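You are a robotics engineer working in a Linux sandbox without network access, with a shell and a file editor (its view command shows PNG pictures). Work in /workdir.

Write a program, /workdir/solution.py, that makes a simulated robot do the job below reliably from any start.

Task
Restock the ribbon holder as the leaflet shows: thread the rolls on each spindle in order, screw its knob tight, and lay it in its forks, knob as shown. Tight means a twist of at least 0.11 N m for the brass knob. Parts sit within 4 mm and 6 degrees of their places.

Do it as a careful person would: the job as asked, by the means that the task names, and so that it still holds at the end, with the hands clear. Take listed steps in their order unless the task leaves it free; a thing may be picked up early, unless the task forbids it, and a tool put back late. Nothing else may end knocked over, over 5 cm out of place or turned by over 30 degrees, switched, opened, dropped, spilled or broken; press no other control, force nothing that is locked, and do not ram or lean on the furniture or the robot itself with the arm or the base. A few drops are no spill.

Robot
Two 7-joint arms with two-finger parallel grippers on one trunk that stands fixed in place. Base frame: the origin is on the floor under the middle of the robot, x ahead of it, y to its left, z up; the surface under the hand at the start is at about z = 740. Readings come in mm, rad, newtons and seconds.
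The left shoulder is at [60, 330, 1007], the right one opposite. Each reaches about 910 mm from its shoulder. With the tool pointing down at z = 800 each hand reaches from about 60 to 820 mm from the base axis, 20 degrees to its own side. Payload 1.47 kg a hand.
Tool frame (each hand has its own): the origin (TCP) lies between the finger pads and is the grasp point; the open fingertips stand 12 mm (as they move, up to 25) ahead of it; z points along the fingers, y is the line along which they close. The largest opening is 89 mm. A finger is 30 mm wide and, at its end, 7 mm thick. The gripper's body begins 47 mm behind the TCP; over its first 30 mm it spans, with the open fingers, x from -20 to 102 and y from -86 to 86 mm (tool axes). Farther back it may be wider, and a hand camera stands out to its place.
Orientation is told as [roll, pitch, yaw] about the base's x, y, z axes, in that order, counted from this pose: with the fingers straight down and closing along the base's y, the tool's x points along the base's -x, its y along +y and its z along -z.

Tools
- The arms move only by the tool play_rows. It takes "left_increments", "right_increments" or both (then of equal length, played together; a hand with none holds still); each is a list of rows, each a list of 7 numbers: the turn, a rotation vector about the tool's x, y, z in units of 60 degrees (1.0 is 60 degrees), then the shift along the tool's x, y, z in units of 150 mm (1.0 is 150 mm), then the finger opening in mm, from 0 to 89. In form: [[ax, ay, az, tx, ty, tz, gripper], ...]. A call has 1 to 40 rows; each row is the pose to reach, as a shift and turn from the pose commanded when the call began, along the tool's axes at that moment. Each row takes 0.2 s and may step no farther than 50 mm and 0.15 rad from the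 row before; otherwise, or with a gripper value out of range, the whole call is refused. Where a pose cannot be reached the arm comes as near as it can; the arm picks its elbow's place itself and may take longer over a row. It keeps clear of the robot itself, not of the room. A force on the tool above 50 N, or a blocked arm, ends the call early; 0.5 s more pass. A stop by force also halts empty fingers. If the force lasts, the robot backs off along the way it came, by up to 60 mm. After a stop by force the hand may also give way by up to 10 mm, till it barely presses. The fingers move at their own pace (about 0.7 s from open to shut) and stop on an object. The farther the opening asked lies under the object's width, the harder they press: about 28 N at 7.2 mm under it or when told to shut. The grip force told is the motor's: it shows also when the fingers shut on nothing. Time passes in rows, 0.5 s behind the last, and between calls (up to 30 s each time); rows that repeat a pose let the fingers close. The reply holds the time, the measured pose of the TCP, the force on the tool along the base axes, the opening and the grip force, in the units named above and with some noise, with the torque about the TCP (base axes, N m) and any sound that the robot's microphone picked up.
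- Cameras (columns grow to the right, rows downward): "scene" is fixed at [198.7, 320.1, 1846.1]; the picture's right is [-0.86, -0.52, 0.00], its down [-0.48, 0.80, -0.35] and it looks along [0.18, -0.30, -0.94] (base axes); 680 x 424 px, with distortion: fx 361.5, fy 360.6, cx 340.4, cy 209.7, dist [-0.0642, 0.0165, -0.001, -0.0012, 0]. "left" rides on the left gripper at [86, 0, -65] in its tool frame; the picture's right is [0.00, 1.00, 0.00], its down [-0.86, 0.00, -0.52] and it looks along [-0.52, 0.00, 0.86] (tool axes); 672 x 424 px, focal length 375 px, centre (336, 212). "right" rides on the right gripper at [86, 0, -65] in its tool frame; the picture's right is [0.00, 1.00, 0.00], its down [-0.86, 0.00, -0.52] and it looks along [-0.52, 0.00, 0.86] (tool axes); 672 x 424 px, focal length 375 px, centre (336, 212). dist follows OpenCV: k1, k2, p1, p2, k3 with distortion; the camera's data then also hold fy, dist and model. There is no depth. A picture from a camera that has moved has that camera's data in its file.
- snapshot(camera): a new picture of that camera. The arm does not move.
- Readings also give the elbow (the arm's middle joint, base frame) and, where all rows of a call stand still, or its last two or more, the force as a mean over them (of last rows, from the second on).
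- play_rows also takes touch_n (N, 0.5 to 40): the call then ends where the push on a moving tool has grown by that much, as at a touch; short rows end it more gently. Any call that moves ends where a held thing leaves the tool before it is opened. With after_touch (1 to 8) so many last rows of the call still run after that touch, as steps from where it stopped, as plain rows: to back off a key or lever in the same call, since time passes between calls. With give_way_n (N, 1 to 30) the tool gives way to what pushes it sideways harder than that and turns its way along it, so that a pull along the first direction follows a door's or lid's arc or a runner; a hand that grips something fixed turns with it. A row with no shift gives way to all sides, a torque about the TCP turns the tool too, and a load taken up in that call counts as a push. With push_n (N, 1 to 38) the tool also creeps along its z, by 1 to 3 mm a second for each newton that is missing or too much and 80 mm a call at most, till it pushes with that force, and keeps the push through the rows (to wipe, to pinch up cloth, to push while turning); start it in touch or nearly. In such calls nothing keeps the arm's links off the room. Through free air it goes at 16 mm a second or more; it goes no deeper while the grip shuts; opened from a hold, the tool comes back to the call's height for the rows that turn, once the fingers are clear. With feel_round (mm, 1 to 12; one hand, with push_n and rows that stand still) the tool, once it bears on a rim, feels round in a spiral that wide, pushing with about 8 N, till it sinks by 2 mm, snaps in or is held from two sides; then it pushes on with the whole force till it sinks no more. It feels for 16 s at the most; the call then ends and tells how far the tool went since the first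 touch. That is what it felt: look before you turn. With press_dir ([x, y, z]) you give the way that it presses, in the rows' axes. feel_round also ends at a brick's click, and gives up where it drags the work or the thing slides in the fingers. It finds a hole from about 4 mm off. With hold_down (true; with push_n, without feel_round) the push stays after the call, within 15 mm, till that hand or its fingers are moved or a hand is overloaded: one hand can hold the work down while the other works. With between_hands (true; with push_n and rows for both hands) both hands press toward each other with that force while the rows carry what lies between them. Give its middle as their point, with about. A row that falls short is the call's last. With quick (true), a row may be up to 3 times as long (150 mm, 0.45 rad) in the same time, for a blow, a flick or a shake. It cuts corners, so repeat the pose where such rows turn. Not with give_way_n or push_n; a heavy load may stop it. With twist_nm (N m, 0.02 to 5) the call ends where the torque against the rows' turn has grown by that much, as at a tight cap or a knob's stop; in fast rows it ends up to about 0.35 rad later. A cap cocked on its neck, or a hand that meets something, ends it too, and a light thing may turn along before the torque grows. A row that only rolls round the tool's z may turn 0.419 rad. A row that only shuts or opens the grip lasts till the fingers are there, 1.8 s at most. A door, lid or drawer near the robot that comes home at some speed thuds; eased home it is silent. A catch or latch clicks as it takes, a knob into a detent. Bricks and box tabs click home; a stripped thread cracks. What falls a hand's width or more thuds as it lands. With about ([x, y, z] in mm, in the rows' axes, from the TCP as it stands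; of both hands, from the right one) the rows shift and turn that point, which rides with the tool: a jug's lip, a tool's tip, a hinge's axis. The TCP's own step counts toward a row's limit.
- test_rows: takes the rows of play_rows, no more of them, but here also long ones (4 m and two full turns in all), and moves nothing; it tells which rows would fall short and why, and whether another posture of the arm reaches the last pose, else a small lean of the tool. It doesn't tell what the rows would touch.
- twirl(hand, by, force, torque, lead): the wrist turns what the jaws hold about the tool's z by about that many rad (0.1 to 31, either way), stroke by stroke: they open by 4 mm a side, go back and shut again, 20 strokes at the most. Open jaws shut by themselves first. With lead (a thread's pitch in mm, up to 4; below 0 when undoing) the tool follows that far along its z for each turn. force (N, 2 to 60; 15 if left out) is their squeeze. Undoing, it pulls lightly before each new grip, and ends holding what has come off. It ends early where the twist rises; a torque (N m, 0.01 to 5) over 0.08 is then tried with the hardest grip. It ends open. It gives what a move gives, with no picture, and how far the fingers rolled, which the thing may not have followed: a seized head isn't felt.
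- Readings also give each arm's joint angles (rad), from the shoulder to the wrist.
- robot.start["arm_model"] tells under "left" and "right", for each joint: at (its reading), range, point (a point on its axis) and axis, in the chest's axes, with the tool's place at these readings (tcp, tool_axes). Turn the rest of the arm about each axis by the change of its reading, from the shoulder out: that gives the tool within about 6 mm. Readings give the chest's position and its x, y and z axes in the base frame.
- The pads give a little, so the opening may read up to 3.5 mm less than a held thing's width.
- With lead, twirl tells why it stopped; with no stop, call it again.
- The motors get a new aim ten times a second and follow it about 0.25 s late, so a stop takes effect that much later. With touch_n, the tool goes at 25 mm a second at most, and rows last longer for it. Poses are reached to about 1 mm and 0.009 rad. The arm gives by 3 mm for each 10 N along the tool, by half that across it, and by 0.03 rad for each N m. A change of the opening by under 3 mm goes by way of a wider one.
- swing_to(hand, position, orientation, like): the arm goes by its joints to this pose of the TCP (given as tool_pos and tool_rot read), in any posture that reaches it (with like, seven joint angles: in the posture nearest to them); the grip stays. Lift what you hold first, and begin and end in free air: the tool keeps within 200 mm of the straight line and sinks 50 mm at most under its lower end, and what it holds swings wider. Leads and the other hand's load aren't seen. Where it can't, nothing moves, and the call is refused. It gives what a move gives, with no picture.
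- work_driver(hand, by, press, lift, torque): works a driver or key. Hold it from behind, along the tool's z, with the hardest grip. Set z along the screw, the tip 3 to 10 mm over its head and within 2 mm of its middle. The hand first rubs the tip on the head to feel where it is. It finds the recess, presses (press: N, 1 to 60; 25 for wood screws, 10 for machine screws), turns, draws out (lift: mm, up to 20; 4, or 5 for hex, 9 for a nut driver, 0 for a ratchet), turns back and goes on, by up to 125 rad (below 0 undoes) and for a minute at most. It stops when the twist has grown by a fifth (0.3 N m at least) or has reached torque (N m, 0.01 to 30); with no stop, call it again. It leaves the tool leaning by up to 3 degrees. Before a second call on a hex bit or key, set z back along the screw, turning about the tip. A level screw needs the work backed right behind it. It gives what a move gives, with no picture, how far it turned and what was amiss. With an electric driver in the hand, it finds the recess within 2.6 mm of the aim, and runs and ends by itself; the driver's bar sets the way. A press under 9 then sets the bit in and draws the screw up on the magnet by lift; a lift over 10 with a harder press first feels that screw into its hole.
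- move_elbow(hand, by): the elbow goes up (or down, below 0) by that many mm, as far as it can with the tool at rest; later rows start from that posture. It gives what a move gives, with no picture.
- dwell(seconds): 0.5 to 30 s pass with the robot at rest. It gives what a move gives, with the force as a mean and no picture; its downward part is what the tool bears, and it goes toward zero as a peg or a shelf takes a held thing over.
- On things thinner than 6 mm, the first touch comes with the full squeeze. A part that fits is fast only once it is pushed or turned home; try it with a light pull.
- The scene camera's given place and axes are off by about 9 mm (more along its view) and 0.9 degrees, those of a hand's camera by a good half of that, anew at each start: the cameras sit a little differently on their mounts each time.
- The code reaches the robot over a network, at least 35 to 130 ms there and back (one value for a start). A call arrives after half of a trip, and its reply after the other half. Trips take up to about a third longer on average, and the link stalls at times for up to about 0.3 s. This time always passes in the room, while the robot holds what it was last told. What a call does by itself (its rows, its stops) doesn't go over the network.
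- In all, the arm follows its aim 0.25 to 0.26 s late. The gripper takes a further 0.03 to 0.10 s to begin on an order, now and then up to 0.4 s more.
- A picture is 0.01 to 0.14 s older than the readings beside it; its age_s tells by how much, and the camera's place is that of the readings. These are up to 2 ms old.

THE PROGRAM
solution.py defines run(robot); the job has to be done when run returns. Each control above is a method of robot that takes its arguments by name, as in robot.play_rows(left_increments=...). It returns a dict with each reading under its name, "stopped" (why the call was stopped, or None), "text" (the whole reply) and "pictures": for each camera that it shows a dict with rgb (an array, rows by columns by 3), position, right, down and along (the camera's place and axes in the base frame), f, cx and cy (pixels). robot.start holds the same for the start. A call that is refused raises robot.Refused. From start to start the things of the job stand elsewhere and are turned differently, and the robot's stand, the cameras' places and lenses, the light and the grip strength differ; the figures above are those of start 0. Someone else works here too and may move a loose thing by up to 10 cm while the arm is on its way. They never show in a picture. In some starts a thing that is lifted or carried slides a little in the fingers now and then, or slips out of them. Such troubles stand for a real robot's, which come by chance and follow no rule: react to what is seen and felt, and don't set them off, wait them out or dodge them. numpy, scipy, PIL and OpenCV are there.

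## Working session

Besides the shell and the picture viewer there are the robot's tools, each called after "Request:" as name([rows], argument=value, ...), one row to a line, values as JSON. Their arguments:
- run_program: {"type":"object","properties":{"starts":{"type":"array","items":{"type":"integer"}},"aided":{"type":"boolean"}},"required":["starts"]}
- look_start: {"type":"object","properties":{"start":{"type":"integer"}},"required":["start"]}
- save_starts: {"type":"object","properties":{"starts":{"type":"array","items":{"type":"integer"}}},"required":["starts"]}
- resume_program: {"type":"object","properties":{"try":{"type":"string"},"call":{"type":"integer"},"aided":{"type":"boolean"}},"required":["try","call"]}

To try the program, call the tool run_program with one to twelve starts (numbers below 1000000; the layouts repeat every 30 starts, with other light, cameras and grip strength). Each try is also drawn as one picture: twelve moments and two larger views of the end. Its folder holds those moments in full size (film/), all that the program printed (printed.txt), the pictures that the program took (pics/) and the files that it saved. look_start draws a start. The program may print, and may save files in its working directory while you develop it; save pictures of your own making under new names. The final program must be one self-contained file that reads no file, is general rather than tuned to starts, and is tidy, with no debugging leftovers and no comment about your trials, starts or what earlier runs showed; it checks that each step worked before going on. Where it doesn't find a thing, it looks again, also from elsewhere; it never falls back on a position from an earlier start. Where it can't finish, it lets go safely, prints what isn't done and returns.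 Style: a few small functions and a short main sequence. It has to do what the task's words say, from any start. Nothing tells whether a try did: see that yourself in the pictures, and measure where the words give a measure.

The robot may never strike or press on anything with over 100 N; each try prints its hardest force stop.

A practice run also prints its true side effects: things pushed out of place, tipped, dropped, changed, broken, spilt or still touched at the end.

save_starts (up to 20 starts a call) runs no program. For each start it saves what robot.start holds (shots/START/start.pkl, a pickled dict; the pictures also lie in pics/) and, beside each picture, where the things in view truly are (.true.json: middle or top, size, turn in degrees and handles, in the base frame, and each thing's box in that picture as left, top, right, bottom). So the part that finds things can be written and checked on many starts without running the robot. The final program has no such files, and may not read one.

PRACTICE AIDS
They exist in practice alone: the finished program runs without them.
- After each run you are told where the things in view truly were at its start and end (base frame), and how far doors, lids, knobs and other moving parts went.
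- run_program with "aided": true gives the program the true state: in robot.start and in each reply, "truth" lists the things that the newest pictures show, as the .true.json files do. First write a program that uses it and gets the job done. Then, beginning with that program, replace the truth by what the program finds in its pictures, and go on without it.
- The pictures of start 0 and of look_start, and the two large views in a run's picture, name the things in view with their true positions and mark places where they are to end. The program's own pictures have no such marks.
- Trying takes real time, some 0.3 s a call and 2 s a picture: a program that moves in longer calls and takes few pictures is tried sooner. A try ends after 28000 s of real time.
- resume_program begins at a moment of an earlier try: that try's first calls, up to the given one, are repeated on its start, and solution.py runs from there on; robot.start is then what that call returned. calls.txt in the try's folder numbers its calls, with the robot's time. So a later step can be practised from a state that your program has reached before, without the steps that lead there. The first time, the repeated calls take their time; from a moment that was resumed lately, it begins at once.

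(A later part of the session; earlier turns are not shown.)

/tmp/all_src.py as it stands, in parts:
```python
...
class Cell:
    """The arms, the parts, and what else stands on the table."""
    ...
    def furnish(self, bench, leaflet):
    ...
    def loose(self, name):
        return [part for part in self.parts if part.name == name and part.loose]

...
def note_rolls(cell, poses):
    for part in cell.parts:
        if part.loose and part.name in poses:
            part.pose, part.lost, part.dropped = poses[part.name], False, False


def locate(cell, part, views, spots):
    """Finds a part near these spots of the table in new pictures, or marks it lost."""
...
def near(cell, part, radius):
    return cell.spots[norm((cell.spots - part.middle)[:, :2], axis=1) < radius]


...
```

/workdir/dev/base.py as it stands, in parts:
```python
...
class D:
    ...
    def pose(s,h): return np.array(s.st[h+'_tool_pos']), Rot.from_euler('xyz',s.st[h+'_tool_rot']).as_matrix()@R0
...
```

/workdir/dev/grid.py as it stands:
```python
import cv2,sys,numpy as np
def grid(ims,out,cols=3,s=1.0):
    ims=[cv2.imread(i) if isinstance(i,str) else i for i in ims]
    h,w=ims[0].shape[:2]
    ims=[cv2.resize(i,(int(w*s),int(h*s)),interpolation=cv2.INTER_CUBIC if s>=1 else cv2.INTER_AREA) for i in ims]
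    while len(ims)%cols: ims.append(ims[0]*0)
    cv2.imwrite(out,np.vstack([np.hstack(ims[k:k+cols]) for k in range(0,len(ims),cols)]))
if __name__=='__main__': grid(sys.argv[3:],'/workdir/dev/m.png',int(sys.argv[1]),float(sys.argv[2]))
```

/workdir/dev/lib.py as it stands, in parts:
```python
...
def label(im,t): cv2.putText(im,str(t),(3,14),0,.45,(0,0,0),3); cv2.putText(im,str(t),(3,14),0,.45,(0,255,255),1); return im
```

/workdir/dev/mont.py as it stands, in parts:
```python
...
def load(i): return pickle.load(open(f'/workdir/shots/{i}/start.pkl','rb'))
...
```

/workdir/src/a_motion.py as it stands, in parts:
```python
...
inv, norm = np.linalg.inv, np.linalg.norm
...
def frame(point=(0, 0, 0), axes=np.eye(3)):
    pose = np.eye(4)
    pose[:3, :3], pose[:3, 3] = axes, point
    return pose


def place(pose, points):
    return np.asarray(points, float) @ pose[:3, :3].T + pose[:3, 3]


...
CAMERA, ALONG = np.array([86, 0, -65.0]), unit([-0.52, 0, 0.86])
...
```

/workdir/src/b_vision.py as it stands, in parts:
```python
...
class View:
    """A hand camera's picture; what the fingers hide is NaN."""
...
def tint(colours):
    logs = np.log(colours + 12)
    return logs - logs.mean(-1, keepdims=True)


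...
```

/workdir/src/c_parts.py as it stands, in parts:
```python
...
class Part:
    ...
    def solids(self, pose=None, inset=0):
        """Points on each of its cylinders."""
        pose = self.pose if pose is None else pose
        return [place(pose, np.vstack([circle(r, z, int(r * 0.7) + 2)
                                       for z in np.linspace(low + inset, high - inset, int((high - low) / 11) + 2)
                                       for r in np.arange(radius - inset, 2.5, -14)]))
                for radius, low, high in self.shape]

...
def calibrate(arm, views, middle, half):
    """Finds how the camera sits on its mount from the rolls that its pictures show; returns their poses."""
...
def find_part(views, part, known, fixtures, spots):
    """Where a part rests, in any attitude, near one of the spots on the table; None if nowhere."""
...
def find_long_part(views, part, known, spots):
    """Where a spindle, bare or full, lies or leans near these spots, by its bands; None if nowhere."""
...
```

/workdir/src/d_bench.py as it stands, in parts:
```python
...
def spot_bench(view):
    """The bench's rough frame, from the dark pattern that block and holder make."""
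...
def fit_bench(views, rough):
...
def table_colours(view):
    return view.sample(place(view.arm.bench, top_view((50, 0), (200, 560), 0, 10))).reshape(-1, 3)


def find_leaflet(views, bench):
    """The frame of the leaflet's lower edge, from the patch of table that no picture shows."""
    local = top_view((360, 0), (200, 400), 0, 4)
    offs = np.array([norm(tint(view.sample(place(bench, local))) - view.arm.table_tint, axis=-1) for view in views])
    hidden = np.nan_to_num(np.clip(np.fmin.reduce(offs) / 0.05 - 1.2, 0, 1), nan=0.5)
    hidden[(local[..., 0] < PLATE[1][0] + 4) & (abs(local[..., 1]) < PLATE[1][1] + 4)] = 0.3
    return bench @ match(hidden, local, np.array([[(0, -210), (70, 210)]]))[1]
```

Request:
run_program(starts=[136,137,138,139,140,141,142,143,144], aided=false)

```text
start 136: the program ran to its end; ended at 1091 s after 401 calls; force stops 0; side effects: none; picture: runs/036_start136/film.png
truly, at the start (base frame, mm): silver spindle middle [480.0, -229.0, 831.0], turned -145.0 degrees; narrow ribbon roll middle [555.0, 211.0, 750.0], turned -57.0 degrees; narrow ribbon roll middle [613.0, 317.0, 750.0], turned 76.0 degrees; narrow ribbon roll middle [709.0, 343.0, 750.0], turned -142.0 degrees; narrow ribbon roll middle [429.0, 261.0, 750.0], turned 22.0 degrees; narrow ribbon roll middle [565.0, 449.0, 750.0], turned -114.0 degrees; narrow ribbon roll middle [336.0, 164.0, 750.0], turned -150.0 degrees; narrow ribbon roll middle [448.0, 383.0, 750.0], turned 7.0 degrees; silver spindle middle [407.0, -242.0, 831.0], turned -7.0 degrees; wide ribbon roll middle [429.0, -364.0, 754.0], turned -7.0 degrees; wide ribbon roll middle [376.0, 58.0, 754.0], turned 27.0 degrees; wide ribbon roll middle [573.0, -213.0, 754.0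], turned 93.0 degrees; wide ribbon roll middle [399.0, -36.0, 754.0], turned -12.0 degrees; wide ribbon roll middle [538.0, -88.0, 754.0], turned -9.0 degrees; brass knob middle [410.0, 533.0, 756.0], turned 167.0 degrees; brass knob middle [361.0, -116.0, 756.0], turned -98.0 degrees
truly, at the end (base frame, mm): silver spindle middle [579.0, 79.0, 798.0], turned 2.0 degrees; narrow ribbon roll middle [579.0, 133.0, 797.0], turned 0.0 degrees; narrow ribbon roll middle [579.0, 113.0, 796.0], turned 0.0 degrees; narrow ribbon roll middle [579.0, 94.0, 796.0], turned -180.0 degrees; narrow ribbon roll middle [579.0, 74.0, 796.0], turned 0.0 degrees; narrow ribbon roll middle [579.0, 55.0, 796.0], turned -180.0 degrees; narrow ribbon roll middle [579.0, 35.0, 796.0], turned 0.0 degrees; narrow ribbon roll middle [579.0, 15.0, 796.0], turned 0.0 degrees; silver spindle middle [659.0, 79.0, 838.0], turned 0.0 degrees; wide ribbon roll middle [659.0, 129.0, 836.0], turned 180.0 degrees; wide ribbon roll middle [659.0, 101.0, 836.0], turned 0.0 degrees; wide ribbon roll middle [659.0, 73.0, 836.0], turned 180.0 degrees; wide ribbon roll middle [659.0, 44.0, 836.0], turned 0.0 degrees; wide ribbon roll middle [659.0, 16.0, 836.0], turned 0.0 degrees; brass knob middle [659.0, -18.0, 838.0], turned 180.0 degrees; brass knob middle [579.0, -18.0, 798.0], turned 0.0 degrees

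start 137: the program ran to its end; ended at 1042 s after 362 calls; force stops 0; side effects: none; picture: runs/036_start137/film.png
truly, at the start (base frame, mm): silver spindle middle [490.0, -103.0, 831.0], turned 111.0 degrees; narrow ribbon roll middle [698.0, 235.0, 750.0], turned 150.0 degrees; narrow ribbon roll middle [451.0, 281.0, 750.0], turned 48.0 degrees; narrow ribbon roll middle [373.0, 399.0, 750.0], turned 85.0 degrees; narrow ribbon roll middle [459.0, 370.0, 750.0], turned 56.0 degrees; narrow ribbon roll middle [599.0, 437.0, 750.0], turned -18.0 degrees; narrow ribbon roll middle [479.0, 564.0, 750.0], turned 91.0 degrees; narrow ribbon roll middle [358.0, 526.0, 750.0], turned 18.0 degrees; silver spindle middle [397.0, 168.0, 831.0], turned 67.0 degrees; wide ribbon roll middle [370.0, -290.0, 754.0], turned 9.0 degrees; wide ribbon roll middle [344.0, 54.0, 754.0], turned 151.0 degrees; wide ribbon roll middle [701.0, -162.0, 754.0], turned -173.0 degrees; wide ribbon roll middle [612.0, -225.0, 754.0], turned 84.0 degrees; wide ribbon roll middle [366.0, -110.0, 754.0], turned 141.0 degrees; brass knob middle [367.0, -29.0, 756.0], turned 91.0 degrees; brass knob middle [552.0, 198.0, 756.0], turned 156.0 degrees
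truly, at the end (base frame, mm): silver spindle middle [660.0, 78.0, 838.0], turned 0.0 degrees; narrow ribbon roll middle [580.0, 134.0, 796.0], turned -180.0 degrees; narrow ribbon roll middle [580.0, 114.0, 796.0], turned 0.0 degrees; narrow ribbon roll middle [580.0, 94.0, 796.0], turned -178.0 degrees; narrow ribbon roll middle [580.0, 75.0, 796.0], turned 0.0 degrees; narrow ribbon roll middle [580.0, 55.0, 796.0], turned 179.0 degrees; narrow ribbon roll middle [580.0, 34.0, 796.0], turned 0.0 degrees; narrow ribbon roll middle [581.0, 14.0, 796.0], turned 0.0 degrees; silver spindle middle [580.0, 80.0, 798.0], turned -4.0 degrees; wide ribbon roll middle [661.0, 128.0, 836.0], turned 0.0 degrees; wide ribbon roll middle [661.0, 100.0, 836.0], turned -1.0 degrees; wide ribbon roll middle [661.0, 72.0, 836.0], turned -179.0 degrees; wide ribbon roll middle [660.0, 44.0, 836.0], turned 0.0 degrees; wide ribbon roll middle [660.0, 17.0, 836.0], turned 0.0 degrees; brass knob middle [660.0, -19.0, 838.0], turned 0.0 degrees; brass knob middle [581.0, -17.0, 798.0], turned -180.0 degrees

start 138: the program ran to its end; ended at 1018 s after 351 calls; force stops 0; side effects: none; picture: runs/036_start138/film.png
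truly, at the start (base frame, mm): silver spindle middle [657.0, 245.0, 831.0], turned 88.0 degrees; narrow ribbon roll middle [460.0, 522.0, 750.0], turned 27.0 degrees; narrow ribbon roll middle [519.0, 269.0, 750.0], turned -40.0 degrees; narrow ribbon roll middle [616.0, 373.0, 750.0], turned -180.0 degrees; narrow ribbon roll middle [732.0, 210.0, 750.0], turned -38.0 degrees; narrow ribbon roll middle [719.0, 368.0, 750.0], turned 15.0 degrees; narrow ribbon roll middle [488.0, 420.0, 750.0], turned 155.0 degrees; narrow ribbon roll middle [424.0, -34.0, 750.0], turned 102.0 degrees; silver spindle middle [410.0, -174.0, 831.0], turned -68.0 degrees; wide ribbon roll middle [511.0, -226.0, 754.0], turned 44.0 degrees; wide ribbon roll middle [602.0, -448.0, 754.0], turned 104.0 degrees; wide ribbon roll middle [619.0, -179.0, 754.0], turned -170.0 degrees; wide ribbon roll middle [492.0, -131.0, 754.0], turned -10.0 degrees; wide ribbon roll middle [564.0, -316.0, 754.0], turned 91.0 degrees; brass knob middle [579.0, 186.0, 756.0], turned -16.0 degrees; brass knob middle [723.0, -147.0, 756.0], turned -29.0 degrees
truly, at the end (base frame, mm): silver spindle middle [631.0, 28.0, 798.0], turned 0.0 degrees; narrow ribbon roll middle [631.0, 82.0, 796.0], turned 0.0 degrees; narrow ribbon roll middle [631.0, 62.0, 796.0], turned 0.0 degrees; narrow ribbon roll middle [630.0, 43.0, 796.0], turned 180.0 degrees; narrow ribbon roll middle [630.0, 23.0, 796.0], turned 0.0 degrees; narrow ribbon roll middle [631.0, 3.0, 796.0], turned 0.0 degrees; narrow ribbon roll middle [630.0, -16.0, 796.0], turned 180.0 degrees; narrow ribbon roll middle [630.0, -36.0, 796.0], turned 180.0 degrees; silver spindle middle [710.0, 30.0, 838.0], turned -180.0 degrees; wide ribbon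 roll middle [710.0, 79.0, 836.0], turned -180.0 degrees; wide ribbon roll middle [709.0, 51.0, 836.0], turned 0.0 degrees; wide ribbon roll middle [710.0, 24.0, 836.0], turned 0.0 degrees; wide ribbon roll middle [710.0, -6.0, 836.0], turned -180.0 degrees; wide ribbon roll middle [710.0, -33.0, 836.0], turned 0.0 degrees; brass knob middle [630.0, -69.0, 798.0], turned 0.0 degrees; brass knob middle [710.0, -68.0, 838.0], turned -180.0 degrees

start 139: the program ran to its end; ended at 1038 s after 394 calls; force stops 0; side effects: none; picture: runs/036_start139/film.png
truly, at the start (base frame, mm): silver spindle middle [453.0, 58.0, 831.0], turned 75.0 degrees; narrow ribbon roll middle [487.0, 191.0, 750.0], turned -104.0 degrees; narrow ribbon roll middle [437.0, 418.0, 750.0], turned -59.0 degrees; narrow ribbon roll middle [587.0, 359.0, 750.0], turned 73.0 degrees; narrow ribbon roll middle [447.0, 308.0, 750.0], turned 117.0 degrees; narrow ribbon roll middle [588.0, 188.0, 750.0], turned -17.0 degrees; narrow ribbon roll middle [573.0, 99.0, 750.0], turned -104.0 degrees; narrow ribbon roll middle [714.0, 179.0, 750.0], turned -29.0 degrees; silver spindle middle [439.0, -244.0, 831.0], turned 47.0 degrees; wide ribbon roll middle [678.0, -274.0, 754.0], turned -47.0 degrees; wide ribbon roll middle [429.0, -40.0, 754.0], turned 115.0 degrees; wide ribbon roll middle [443.0, -140.0, 754.0], turned 139.0 degrees; wide ribbon roll middle [554.0, -357.0, 754.0], turned -5.0 degrees; wide ribbon roll middle [694.0, -408.0, 754.0], turned 158.0 degrees; brass knob middle [409.0, 214.0, 756.0], turned 58.0 degrees; brass knob middle [529.0, -268.0, 756.0], turned 94.0 degrees
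truly, at the end (base frame, mm): silver spindle middle [631.0, -21.0, 798.0], turned -179.0 degrees; narrow ribbon roll middle [631.0, 33.0, 796.0], turned 180.0 degrees; narrow ribbon roll middle [630.0, 13.0, 796.0], turned -180.0 degrees; narrow ribbon roll middle [631.0, -7.0, 796.0], turned 0.0 degrees; narrow ribbon roll middle [631.0, -26.0, 796.0], turned -180.0 degrees; narrow ribbon roll middle [631.0, -46.0, 796.0], turned 0.0 degrees; narrow ribbon roll middle [631.0, -66.0, 796.0], turned 0.0 degrees; narrow ribbon roll middle [632.0, -85.0, 796.0], turned 0.0 degrees; silver spindle middle [711.0, -21.0, 838.0], turned 1.0 degrees; wide ribbon roll middle [711.0, 28.0, 836.0], turned -180.0 degrees; wide ribbon roll middle [711.0, 0.0, 836.0], turned 0.0 degrees; wide ribbon roll middle [711.0, -27.0, 836.0], turned 0.0 degrees; wide ribbon roll middle [711.0, -55.0, 836.0], turned 180.0 degrees; wide ribbon roll middle [711.0, -83.0, 836.0], turned 0.0 degrees; brass knob middle [631.0, -118.0, 798.0], turned 0.0 degrees; brass knob middle [711.0, -118.0, 838.0], turned 0.0 degrees

start 140: the program ran to its end; ended at 1070 s after 398 calls; force stops 0; side effects: none; picture: runs/036_start140/film.png
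truly, at the start (base frame, mm): silver spindle middle [619.0, 230.0, 831.0], turned 179.0 degrees; narrow ribbon roll middle [582.0, 434.0, 750.0], turned 171.0 degrees; narrow ribbon roll middle [555.0, 522.0, 750.0], turned 152.0 degrees; narrow ribbon roll middle [605.0, 306.0, 750.0], turned -89.0 degrees; narrow ribbon roll middle [709.0, 590.0, 750.0], turned -99.0 degrees; narrow ribbon roll middle [713.0, 400.0, 750.0], turned 144.0 degrees; narrow ribbon roll middle [702.0, 306.0, 750.0], turned 24.0 degrees; narrow ribbon roll middle [478.0, 419.0, 750.0], turned 97.0 degrees; silver spindle middle [476.0, 9.0, 831.0], turned 90.0 degrees; wide ribbon roll middle [756.0, -255.0, 754.0], turned -48.0 degrees; wide ribbon roll middle [578.0, -54.0, 754.0], turned -30.0 degrees; wide ribbon roll middle [778.0, -86.0, 754.0], turned 116.0 degrees; wide ribbon roll middle [573.0, -160.0, 754.0], turned -104.0 degrees; wide ribbon roll middle [474.0, -151.0, 754.0], turned 89.0 degrees; brass knob middle [617.0, 127.0, 756.0], turned 33.0 degrees; brass knob middle [570.0, -277.0, 756.0], turned 44.0 degrees
truly, at the end (base frame, mm): silver spindle middle [681.0, 128.0, 798.0], turned -180.0 degrees; narrow ribbon roll middle [681.0, 182.0, 796.0], turned -180.0 degrees; narrow ribbon roll middle [681.0, 162.0, 796.0], turned -179.0 degrees; narrow ribbon roll middle [681.0, 143.0, 796.0], turned 180.0 degrees; narrow ribbon roll middle [681.0, 123.0, 796.0], turned -180.0 degrees; narrow ribbon roll middle [681.0, 104.0, 796.0], turned -180.0 degrees; narrow ribbon roll middle [681.0, 84.0, 796.0], turned 0.0 degrees; narrow ribbon roll middle [682.0, 64.0, 796.0], turned -180.0 degrees; silver spindle middle [760.0, 130.0, 838.0], turned 0.0 degrees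; wide ribbon roll middle [760.0, 179.0, 836.0], turned -179.0 degrees; wide ribbon roll middle [760.0, 151.0, 836.0], turned -179.0 degrees; wide ribbon roll middle [761.0, 124.0, 836.0], turned 1.0 degrees; wide ribbon roll middle [760.0, 94.0, 836.0], turned -179.0 degrees; wide ribbon roll middle [761.0, 66.0, 836.0], turned 1.0 degrees; brass knob middle [681.0, 31.0, 798.0], turned 0.0 degrees; brass knob middle [761.0, 33.0, 838.0], turned 0.0 degrees
thread_roll: the brown slipped out of the fingers

start 141: the program ran to its end; ended at 2038 s after 964 calls; force stops 0; side effects: none; picture: runs/036_start141/film.png
truly, at the start (base frame, mm): silver spindle middle [464.0, 282.0, 831.0], turned -165.0 degrees; narrow ribbon roll middle [416.0, 509.0, 750.0], turned 114.0 degrees; narrow ribbon roll middle [558.0, 379.0, 750.0], turned -4.0 degrees; narrow ribbon roll middle [369.0, 366.0, 750.0], turned -38.0 degrees; narrow ribbon roll middle [727.0, 534.0, 750.0], turned 13.0 degrees; narrow ribbon roll middle [634.0, 462.0, 750.0], turned 56.0 degrees; narrow ribbon roll middle [670.0, 267.0, 750.0], turned -154.0 degrees; narrow ribbon roll middle [485.0, 643.0, 750.0], turned 55.0 degrees; silver spindle middle [385.0, 140.0, 831.0], turned 162.0 degrees; wide ribbon roll middle [692.0, -229.0, 754.0], turned 161.0 degrees; wide ribbon roll middle [537.0, -219.0, 754.0], turned -113.0 degrees; wide ribbon roll middle [708.0, -118.0, 754.0], turned -126.0 degrees; wide ribbon roll middle [410.0, -222.0, 754.0], turned 179.0 degrees; wide ribbon roll middle [583.0, -99.0, 754.0], turned 41.0 degrees; brass knob middle [337.0, -93.0, 756.0], turned -34.0 degrees; brass knob middle [388.0, -25.0, 756.0], turned -87.0 degrees
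truly, at the end (base frame, mm): silver spindle middle [586.0, 281.0, 764.0], turned -180.0 degrees; narrow ribbon roll middle [416.0, 509.0, 750.0], turned 114.0 degrees; narrow ribbon roll middle [558.0, 379.0, 750.0], turned -4.0 degrees; narrow ribbon roll middle [369.0, 366.0, 750.0], turned -38.0 degrees; narrow ribbon roll middle [727.0, 534.0, 750.0], turned 13.0 degrees; narrow ribbon roll middle [634.0, 462.0, 750.0], turned 56.0 degrees; narrow ribbon roll middle [670.0, 267.0, 750.0], turned -154.0 degrees; narrow ribbon roll middle [485.0, 643.0, 750.0], turned 55.0 degrees; silver spindle middle [470.0, 175.0, 835.0], turned 150.0 degrees; wide ribbon roll middle [692.0, -229.0, 754.0], turned 161.0 degrees; wide ribbon roll middle [537.0, -219.0, 754.0], turned -113.0 degrees; wide ribbon roll middle [708.0, -118.0, 754.0], turned -126.0 degrees; wide ribbon roll middle [410.0, -222.0, 754.0], turned 179.0 degrees; wide ribbon roll middle [583.0, -99.0, 754.0], turned 41.0 degrees; brass knob middle [337.0, -93.0, 756.0], turned -34.0 degrees; brass knob middle [388.0, -25.0, 756.0], turned -87.0 degrees
seat_spindle: the spindle slipped out of the fingers
seat_spindle: the spindle could not be picked up
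seat_spindle: the spindle could not be picked up
seat_spindle: the spindle could not be picked up
seat_spindle: the spindle could not be picked up
Stopped: seat_spindle failed again and again. Not in place: red, orange, yellow, green, blue, purple, white, pink, teal, black, gold, brown, knob, knob, spindle

start 142: the program ran to its end; ended at 1148 s after 441 calls; force stops 0; side effects: none; picture: runs/036_start142/film.png
truly, at the start (base frame, mm): silver spindle middle [401.0, 280.0, 831.0], turned 117.0 degrees; narrow ribbon roll middle [604.0, 436.0, 750.0], turned 141.0 degrees; narrow ribbon roll middle [842.0, 481.0, 750.0], turned -149.0 degrees; narrow ribbon roll middle [607.0, 559.0, 750.0], turned 31.0 degrees; narrow ribbon roll middle [464.0, 364.0, 750.0], turned 95.0 degrees; narrow ribbon roll middle [716.0, 311.0, 750.0], turned -111.0 degrees; narrow ribbon roll middle [434.0, 123.0, 750.0], turned -164.0 degrees; narrow ribbon roll middle [443.0, 445.0, 750.0], turned 160.0 degrees; silver spindle middle [550.0, 349.0, 831.0], turned -79.0 degrees; wide ribbon roll middle [557.0, -8.0, 754.0], turned -34.0 degrees; wide ribbon roll middle [450.0, -127.0, 754.0], turned 42.0 degrees; wide ribbon roll middle [723.0, -52.0, 754.0], turned -34.0 degrees; wide ribbon roll middle [738.0, -210.0, 754.0], turned -180.0 degrees; wide ribbon roll middle [447.0, -236.0, 754.0], turned -120.0 degrees; brass knob middle [444.0, 43.0, 756.0], turned -54.0 degrees; brass knob middle [536.0, -89.0, 756.0], turned -19.0 degrees
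truly, at the end (base frame, mm): silver spindle middle [711.0, 180.0, 838.0], turned 0.0 degrees; narrow ribbon roll middle [631.0, 233.0, 796.0], turned 0.0 degrees; narrow ribbon roll middle [631.0, 213.0, 796.0], turned 180.0 degrees; narrow ribbon roll middle [630.0, 193.0, 796.0], turned 0.0 degrees; narrow ribbon roll middle [631.0, 174.0, 796.0], turned 0.0 degrees; narrow ribbon roll middle [631.0, 154.0, 796.0], turned -180.0 degrees; narrow ribbon roll middle [631.0, 135.0, 796.0], turned -180.0 degrees; narrow ribbon roll middle [631.0, 115.0, 796.0], turned 180.0 degrees; silver spindle middle [631.0, 179.0, 798.0], turned -180.0 degrees; wide ribbon roll middle [711.0, 230.0, 836.0], turned -180.0 degrees; wide ribbon roll middle [711.0, 202.0, 836.0], turned -179.0 degrees; wide ribbon roll middle [711.0, 174.0, 836.0], turned -180.0 degrees; wide ribbon roll middle [711.0, 145.0, 836.0], turned 1.0 degrees; wide ribbon roll middle [711.0, 117.0, 836.0], turned -180.0 degrees; brass knob middle [631.0, 82.0, 798.0], turned 0.0 degrees; brass knob middle [711.0, 83.0, 838.0], turned -180.0 degrees
thread_roll: the yellow slipped out of the fingers

start 143: the program ran to its end; ended at 1013 s after 389 calls; force stops 0; side effects: none; picture: runs/036_start143/film.png
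truly, at the start (base frame, mm): silver spindle middle [587.0, -19.0, 831.0], turned 84.0 degrees; narrow ribbon roll middle [577.0, 708.0, 750.0], turned 92.0 degrees; narrow ribbon roll middle [827.0, 363.0, 750.0], turned -68.0 degrees; narrow ribbon roll middle [438.0, 628.0, 750.0], turned 55.0 degrees; narrow ribbon roll middle [601.0, 547.0, 750.0], turned 178.0 degrees; narrow ribbon roll middle [776.0, 475.0, 750.0], turned 58.0 degrees; narrow ribbon roll middle [550.0, 385.0, 750.0], turned 156.0 degrees; narrow ribbon roll middle [509.0, 508.0, 750.0], turned -72.0 degrees; silver spindle middle [392.0, 379.0, 831.0], turned 61.0 degrees; wide ribbon roll middle [718.0, -7.0, 754.0], turned 61.0 degrees; wide ribbon roll middle [545.0, -162.0, 754.0], turned 91.0 degrees; wide ribbon roll middle [714.0, -113.0, 754.0], turned -9.0 degrees; wide ribbon roll middle [501.0, -67.0, 754.0], turned -20.0 degrees; wide ribbon roll middle [406.0, -38.0, 754.0], turned 165.0 degrees; brass knob middle [440.0, 86.0, 756.0], turned 99.0 degrees; brass knob middle [427.0, 206.0, 756.0], turned 54.0 degrees
truly, at the end (base frame, mm): silver spindle middle [711.0, 179.0, 838.0], turned 0.0 degrees; narrow ribbon roll middle [630.0, 232.0, 796.0], turned 0.0 degrees; narrow ribbon roll middle [630.0, 212.0, 796.0], turned -180.0 degrees; narrow ribbon roll middle [631.0, 193.0, 796.0], turned 0.0 degrees; narrow ribbon roll middle [630.0, 173.0, 796.0], turned 172.0 degrees; narrow ribbon roll middle [630.0, 153.0, 796.0], turned 0.0 degrees; narrow ribbon roll middle [631.0, 134.0, 796.0], turned 180.0 degrees; narrow ribbon roll middle [631.0, 114.0, 796.0], turned 180.0 degrees; silver spindle middle [630.0, 178.0, 798.0], turned 0.0 degrees; wide ribbon roll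 middle [711.0, 228.0, 836.0], turned 0.0 degrees; wide ribbon roll middle [711.0, 201.0, 836.0], turned 0.0 degrees; wide ribbon roll middle [711.0, 173.0, 836.0], turned 180.0 degrees; wide ribbon roll middle [711.0, 144.0, 836.0], turned 180.0 degrees; wide ribbon roll middle [711.0, 116.0, 836.0], turned 0.0 degrees; brass knob middle [711.0, 82.0, 838.0], turned 0.0 degrees; brass knob middle [631.0, 81.0, 798.0], turned 0.0 degrees

start 144: the program ran to its end; ended at 1054 s after 380 calls; force stops 0; side effects: none; picture: runs/036_start144/film.png
truly, at the start (base frame, mm): silver spindle middle [708.0, 456.0, 831.0], turned -91.0 degrees; narrow ribbon roll middle [795.0, 565.0, 750.0], turned 129.0 degrees; narrow ribbon roll middle [421.0, 483.0, 750.0], turned 121.0 degrees; narrow ribbon roll middle [522.0, 518.0, 750.0], turned 89.0 degrees; narrow ribbon roll middle [413.0, 362.0, 750.0], turned 167.0 degrees; narrow ribbon roll middle [494.0, 396.0, 750.0], turned 164.0 degrees; narrow ribbon roll middle [590.0, 321.0, 750.0], turned 171.0 degrees; narrow ribbon roll middle [600.0, 557.0, 750.0], turned 64.0 degrees; silver spindle middle [782.0, -7.0, 831.0], turned -121.0 degrees; wide ribbon roll middle [406.0, 128.0, 754.0], turned -64.0 degrees; wide ribbon roll middle [819.0, -113.0, 754.0], turned -168.0 degrees; wide ribbon roll middle [411.0, -14.0, 754.0], turned 3.0 degrees; wide ribbon roll middle [511.0, -14.0, 754.0], turned -123.0 degrees; wide ribbon roll middle [610.0, -68.0, 754.0], turned 117.0 degrees; brass knob middle [746.0, 384.0, 756.0], turned 98.0 degrees; brass knob middle [502.0, -114.0, 756.0], turned -177.0 degrees
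truly, at the end (base frame, mm): silver spindle middle [631.0, 179.0, 798.0], turned 180.0 degrees; narrow ribbon roll middle [631.0, 233.0, 796.0], turned 0.0 degrees; narrow ribbon roll middle [631.0, 213.0, 796.0], turned -1.0 degrees; narrow ribbon roll middle [631.0, 194.0, 796.0], turned 0.0 degrees; narrow ribbon roll middle [630.0, 174.0, 796.0], turned 0.0 degrees; narrow ribbon roll middle [630.0, 154.0, 796.0], turned 180.0 degrees; narrow ribbon roll middle [630.0, 134.0, 796.0], turned 180.0 degrees; narrow ribbon roll middle [630.0, 115.0, 796.0], turned 0.0 degrees; silver spindle middle [710.0, 179.0, 838.0], turned 0.0 degrees; wide ribbon roll middle [709.0, 229.0, 836.0], turned -180.0 degrees; wide ribbon roll middle [709.0, 201.0, 836.0], turned -180.0 degrees; wide ribbon roll middle [710.0, 173.0, 836.0], turned 0.0 degrees; wide ribbon roll middle [709.0, 145.0, 836.0], turned -180.0 degrees; wide ribbon roll middle [709.0, 117.0, 836.0], turned 0.0 degrees; brass knob middle [630.0, 82.0, 798.0], turned -1.0 degrees; brass knob middle [710.0, 82.0, 838.0], turned -180.0 degrees
```

View /workdir/runs/036_start141/film.png

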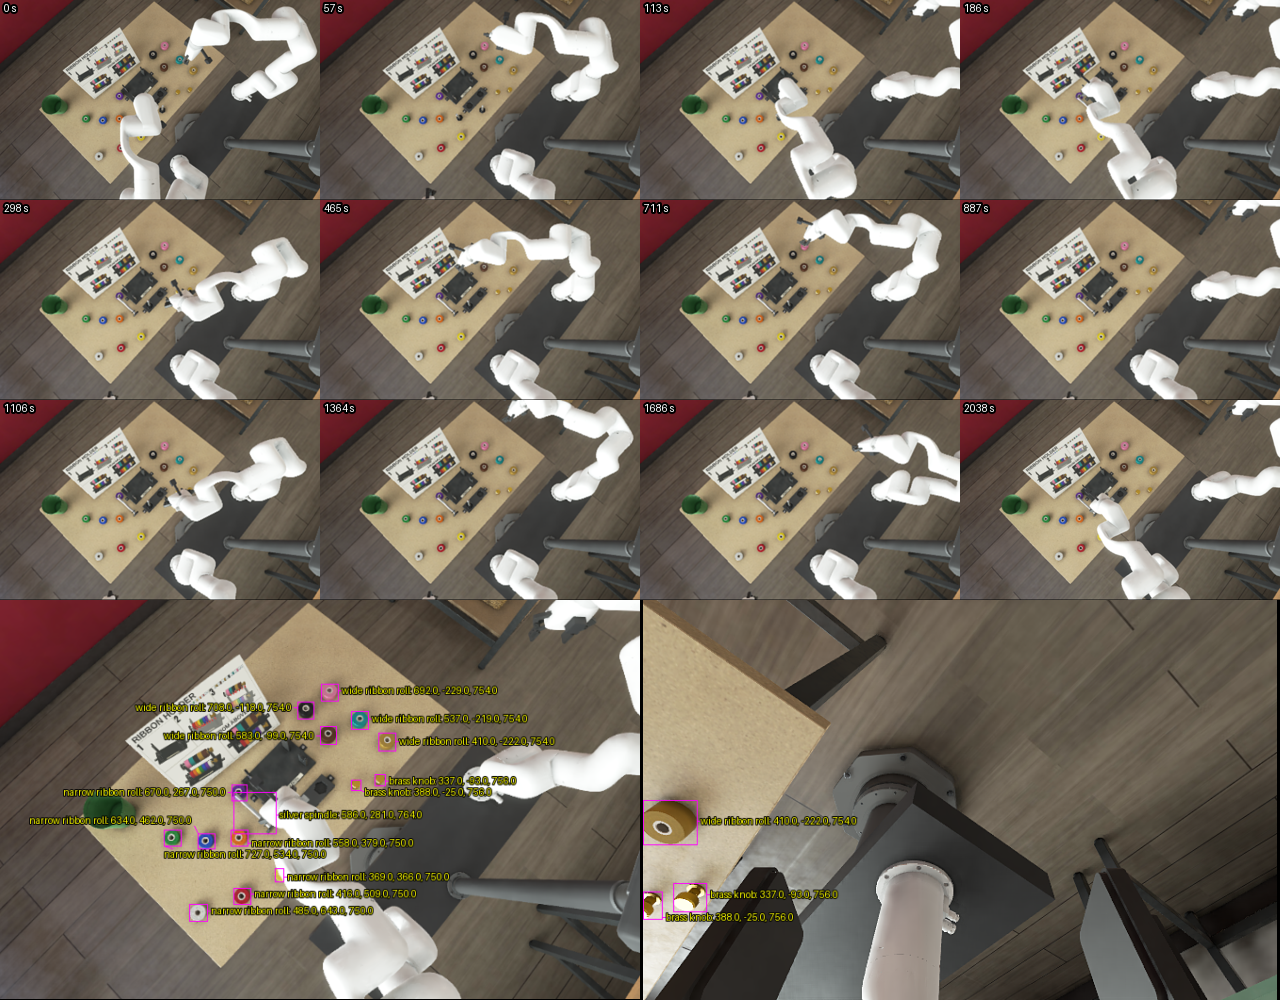

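```bash
cd /workdir; sed -n 55,260p runs/036_start141/calls.txt | awk '{printf "%s%s ", $1,substr($4,1,2)}'; echo; ls runs/036_start141/pics | head -8; ls runs/036_start141/pics | wc -l
```

```text
55pl 56sn 57pl 58sn 59pl 60sn 61pl 62sn 63pl 64pl 65pl 66pl 67sn 68pl 69pl 70pl 71pl 72sn 73pl 74sn 75pl 76sn 77pl 78sn 79pl 80sn 81pl 82sn 83pl 84sn 85pl 86sn 87pl 88sn 89pl 90sn 91pl 92sn 93pl 94sn 95pl 96sn 97pl 98sn 99pl 100sw 101pl 102sn 103pl 104sn 105pl 106pl 107sn 108pl 109sn 110pl 111sn 112pl 113sn 114pl 115sn 116pl 117sn 118pl 119pl 120sn 121pl 122sn 123pl 124sn 125pl 126sn 127pl 128sn 129pl 130sn 131pl 132sn 133pl 134sn 135pl 136sn 137pl 138sn 139pl 140sn 141pl 142pl 143sn 144pl 145sn 146pl 147sn 148pl 149sn 150pl 151sn 152pl 153sn 154pl 155pl 156sn 157pl 158sn 159pl 160sn 161pl 162sn 163pl 164sn 165pl 166sn 167pl 168sn 169pl 170sn 171pl 172sn 173pl 174sw 175pl 176sn 177pl 178sn 179pl 180pl 181sn 182pl 183sn 184pl 185sn 186pl 187sn 188pl 189sn 190pl 191sn 192pl 193pl 194sn 195pl 196sn 197pl 198sn 199pl 200sn 201pl 202sn 203pl 204sn 205pl 206sn 207pl 208sn 209pl 210sn 211pl 212sn 213pl 214sn 215pl 216pl 217sn 218pl 219sn 220pl 221sn 222pl 223sn 224pl 225sn 226pl 227sn 228pl 229pl 230sn 231pl 232sn 233pl 234sn 235pl 236sn 237pl 238sn 239pl 240sn 241pl 242sn 243pl 244sn 245pl 246sn 247pl 248sw 249pl 250sn 251pl 252sn 253pl 254pl 255sn 256pl 257sn 258pl 259sn 260pl 
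000_left.json
000_left.png
000_right.json
000_right.png
000_scene.json
000_scene.png
005_left.json
005_left.png
860
```

```bash
cd /workdir/dev; cat ../runs/036_start141/pics/005_left.json | head -c 600; echo; ls ../runs/036_start141/pics | grep png | sed -n 1,60p | tr '\n' ' '; grep snapshot ../runs/036_start141/calls.txt | head -50 | cut -d' ' -f1 | tr '\n' ' '; mkdir -p keep141; cp $(ls ../runs/036_start141/pics/* | head -150) keep141/
```

```text
{"position": [601.5, 100.7, 1309.3], "right": [-0.0019, -1.0, 0.0004], "down": [-1.0, 0.0019, 0.0031], "along": [-0.0031, -0.0004, -1.0], "f": 374.7, "cx": 336.0, "cy": 212.0, "age_s": 0.05}
000_left.png 000_right.png 000_scene.png 005_left.png 007_left.png 010_left.png 012_left.png 015_left.png 021_left.png 026_right.png 028_right.png 031_right.png 034_right.png 036_right.png 041_left.png 043_left.png 046_left.png 048_left.png 051_left.png 053_left.png 058_left.png 074_left.png 076_left.png 079_left.png 081_left.png 087_left.png 093_left.png 096_left.png 098_left.png 1000_left.png 1003_left.png 1005_left.png 1007_left.png 1009_left.png 100_left.png 1014_right.png 1016_right.png 1018_right.png 1020_right.png 1022_right.png 1024_right.png 1027_left.png 1029_left.png 102_left.png 105_left.png 107_left.png 109_left.png 111_left.png 114_left.png 116_left.png 118_left.png 121_left.png 123_left.png 128_left.png 130_left.png 134_right.png 136_right.png 138_right.png 140_right.png 143_right.png 3 5 7 9 11 15 18 20 22 24 26 29 31 33 35 37 39 43 56 58 60 62 67 72 74 76 78 80 82 84 86 88 90 92 94 96 98 102 104 107 109 111 113 115 117 120 122 124 126 128 
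```

```bash
cd /workdir/dev; rm -r keep141; cat > pics.py <<'E'
from lib import *
class Pics:
    "views of an unrecorded run, from its pics folder"
    def __init__(s,run,gap=36):
        d=f'/workdir/runs/{run}'; ns=[int(l.split()[0]) for l in open(d+'/calls.txt') if 'snapshot' in l]
        F=sorted([f for f in glob.glob(d+'/pics/*.png') if not os.path.basename(f).startswith('000_')],key=lambda f:int(os.path.basename(f).split('_')[0]))
        s.F=dict(zip(ns,F)); s.ns=ns; s.gap=gap
        s.cell=cell=Cell(types.SimpleNamespace(start=pickle.load(open('/workdir/shots/0/start.pkl','rb')))); s.arms={a.side:a for a in cell.arms}
        V=[s.view(n,89) for n in ns[:11]]; B=spot_bench(V[0])
        for a in cell.arms:
            v=[x for x in V[1:] if x.arm is a]; note_rolls(cell,calibrate(a,v,place(B,[80,0,0])[:2],(270,540))); a.bench=fit_bench(v,B)
            a.table_tint=np.nanmedian(tint(np.vstack([table_colours(x) for x in v])),0)
        cell.furnish(cell.arms[0].bench,find_leaflet(V[1:],cell.arms[0].bench)); s.survey=V[1:]
    def view(s,n,gap=None):
        f=s.F[n]; p=json.load(open(f[:-4]+'.json')); p['rgb']=cv2.imread(f)[:,:,::-1]; a=s.arms['left' if 'left' in f else 'right']
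        mount=frame(CAMERA,np.array([Y,np.cross(ALONG,Y),ALONG]).T)
        a.pose=frame(p['position'],np.array([p['right'],p['down'],p['along']]).T)@inv(mount); a.gap=gap or s.gap
        v=View(p,a); v.raw=p['rgb']; v.n=n; return v
E
cat > g1.py <<'E'
from pics import *
import lib
r=Pics('036_start141',44); cell=r.cell
for k in cell.loose('knob'): locate(cell,k,r.survey,cell.spots)
a,b=cell.loose('spindle'); a.pose=frame([470,175,744]); a.lost=False; b.dropped=True
print([(n,r.F[n][-8],r.view(n).pose[:3,3].astype(int).tolist()) for n in r.ns if 70<n<140])
f=lib.band_support; S=[]
def spy(*a): o=f(*a); S.append(o.max()); return o
lib.band_support=spy
def test(ns,rad):
    V=[r.view(n) for n in ns]; b.pose=frame([586,281,764-91]); b.lost=True; spots=near(cell,b,rad); known=cell.backdrop+cell.solids()
    for P in find_part(V,b,known,cell.fixtures,spots),find_long_part(V,b,known,spots):
        print(ns[0],len(ns),None if P is None else (place(P,91.5*Z),P[:3,2]))
    print(' score %.2f'%S[-1])
if __name__=='__main__':
    montage([label(r.view(n).raw[:,:,::-1].copy(),n) for n in r.ns if 74<n<100],'m.png',4,0.6)
    test([76,78,80],250); test([82,84],130); test([86,88],130); test([86,88,90],250)
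E
python3 g1.py
```

```text
[(72, 'l', [435, 14, 1118]), (74, 'l', [434, 116, 1118]), (76, 'l', [399, 232, 1122]), (78, 'l', [510, 323, 1122]), (80, 'l', [507, 142, 1123]), (82, 'l', [537, 341, 1085]), (84, 'l', [543, 230, 1088]), (86, 'l', [507, 285, 1121]), (88, 'l', [619, 376, 1122]), (90, 'l', [620, 197, 1120]), (92, 'l', [393, 180, 1141]), (94, 'l', [397, 379, 1142]), (96, 'l', [395, 579, 1142]), (98, 'l', [665, 180, 1143]), (102, 'l', [666, 380, 1140]), (104, 'l', [666, 580, 1143]), (107, 'i', [398, 53, 1137]), (109, 'i', [395, -147, 1139]), (111, 'i', [393, -347, 1136]), (113, 'i', [668, 52, 1137]), (115, 'i', [670, -144, 1139]), (117, 'i', [670, -349, 1139]), (120, 'l', [541, 339, 1085]), (122, 'l', [541, 228, 1086]), (124, 'l', [513, 280, 1121]), (126, 'l', [623, 373, 1122]), (128, 'l', [622, 189, 1122]), (130, 'l', [396, 182, 1143]), (132, 'l', [397, 379, 1141]), (134, 'l', [395, 579, 1143]), (136, 'l', [668, 181, 1140]), (138, 'l', [667, 382, 1143])]
76 3 (array([584. , 283.7, 753.3]), array([ 1. ,  0.1, -0.1]))
76 3 None
 score 0.61
82 2 None
82 2 None
 score 0.57
86 2 None
86 2 None
 score 0.54
86 3 None
86 3 None
 score 0.47
```

View /workdir/dev/m.png

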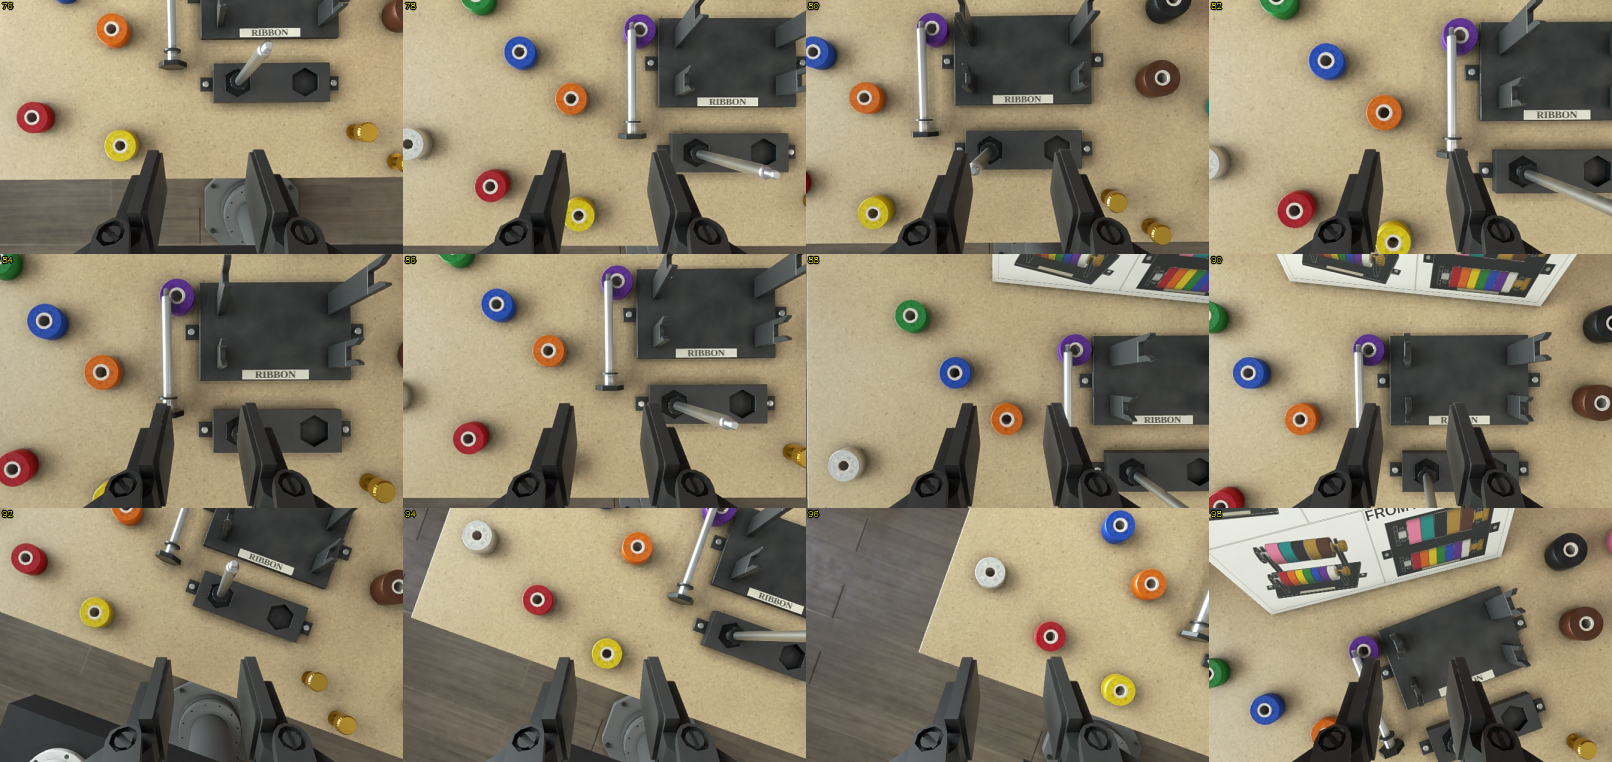

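```bash
cd /workdir; ls; wc -l src/*.py solution.py; cmp solution.py old/final_035.py && echo same
```

```text
__pycache__
build.sh
dev
old
pics
runs
shots
solution.py
src
start0
   223 src/a_motion.py
   125 src/b_vision.py
   281 src/c_parts.py
    73 src/d_bench.py
   148 src/e_cell.py
   198 src/f_plan.py
   183 src/g_hand.py
   299 src/h_job.py
  1530 solution.py
  3060 total
same
```

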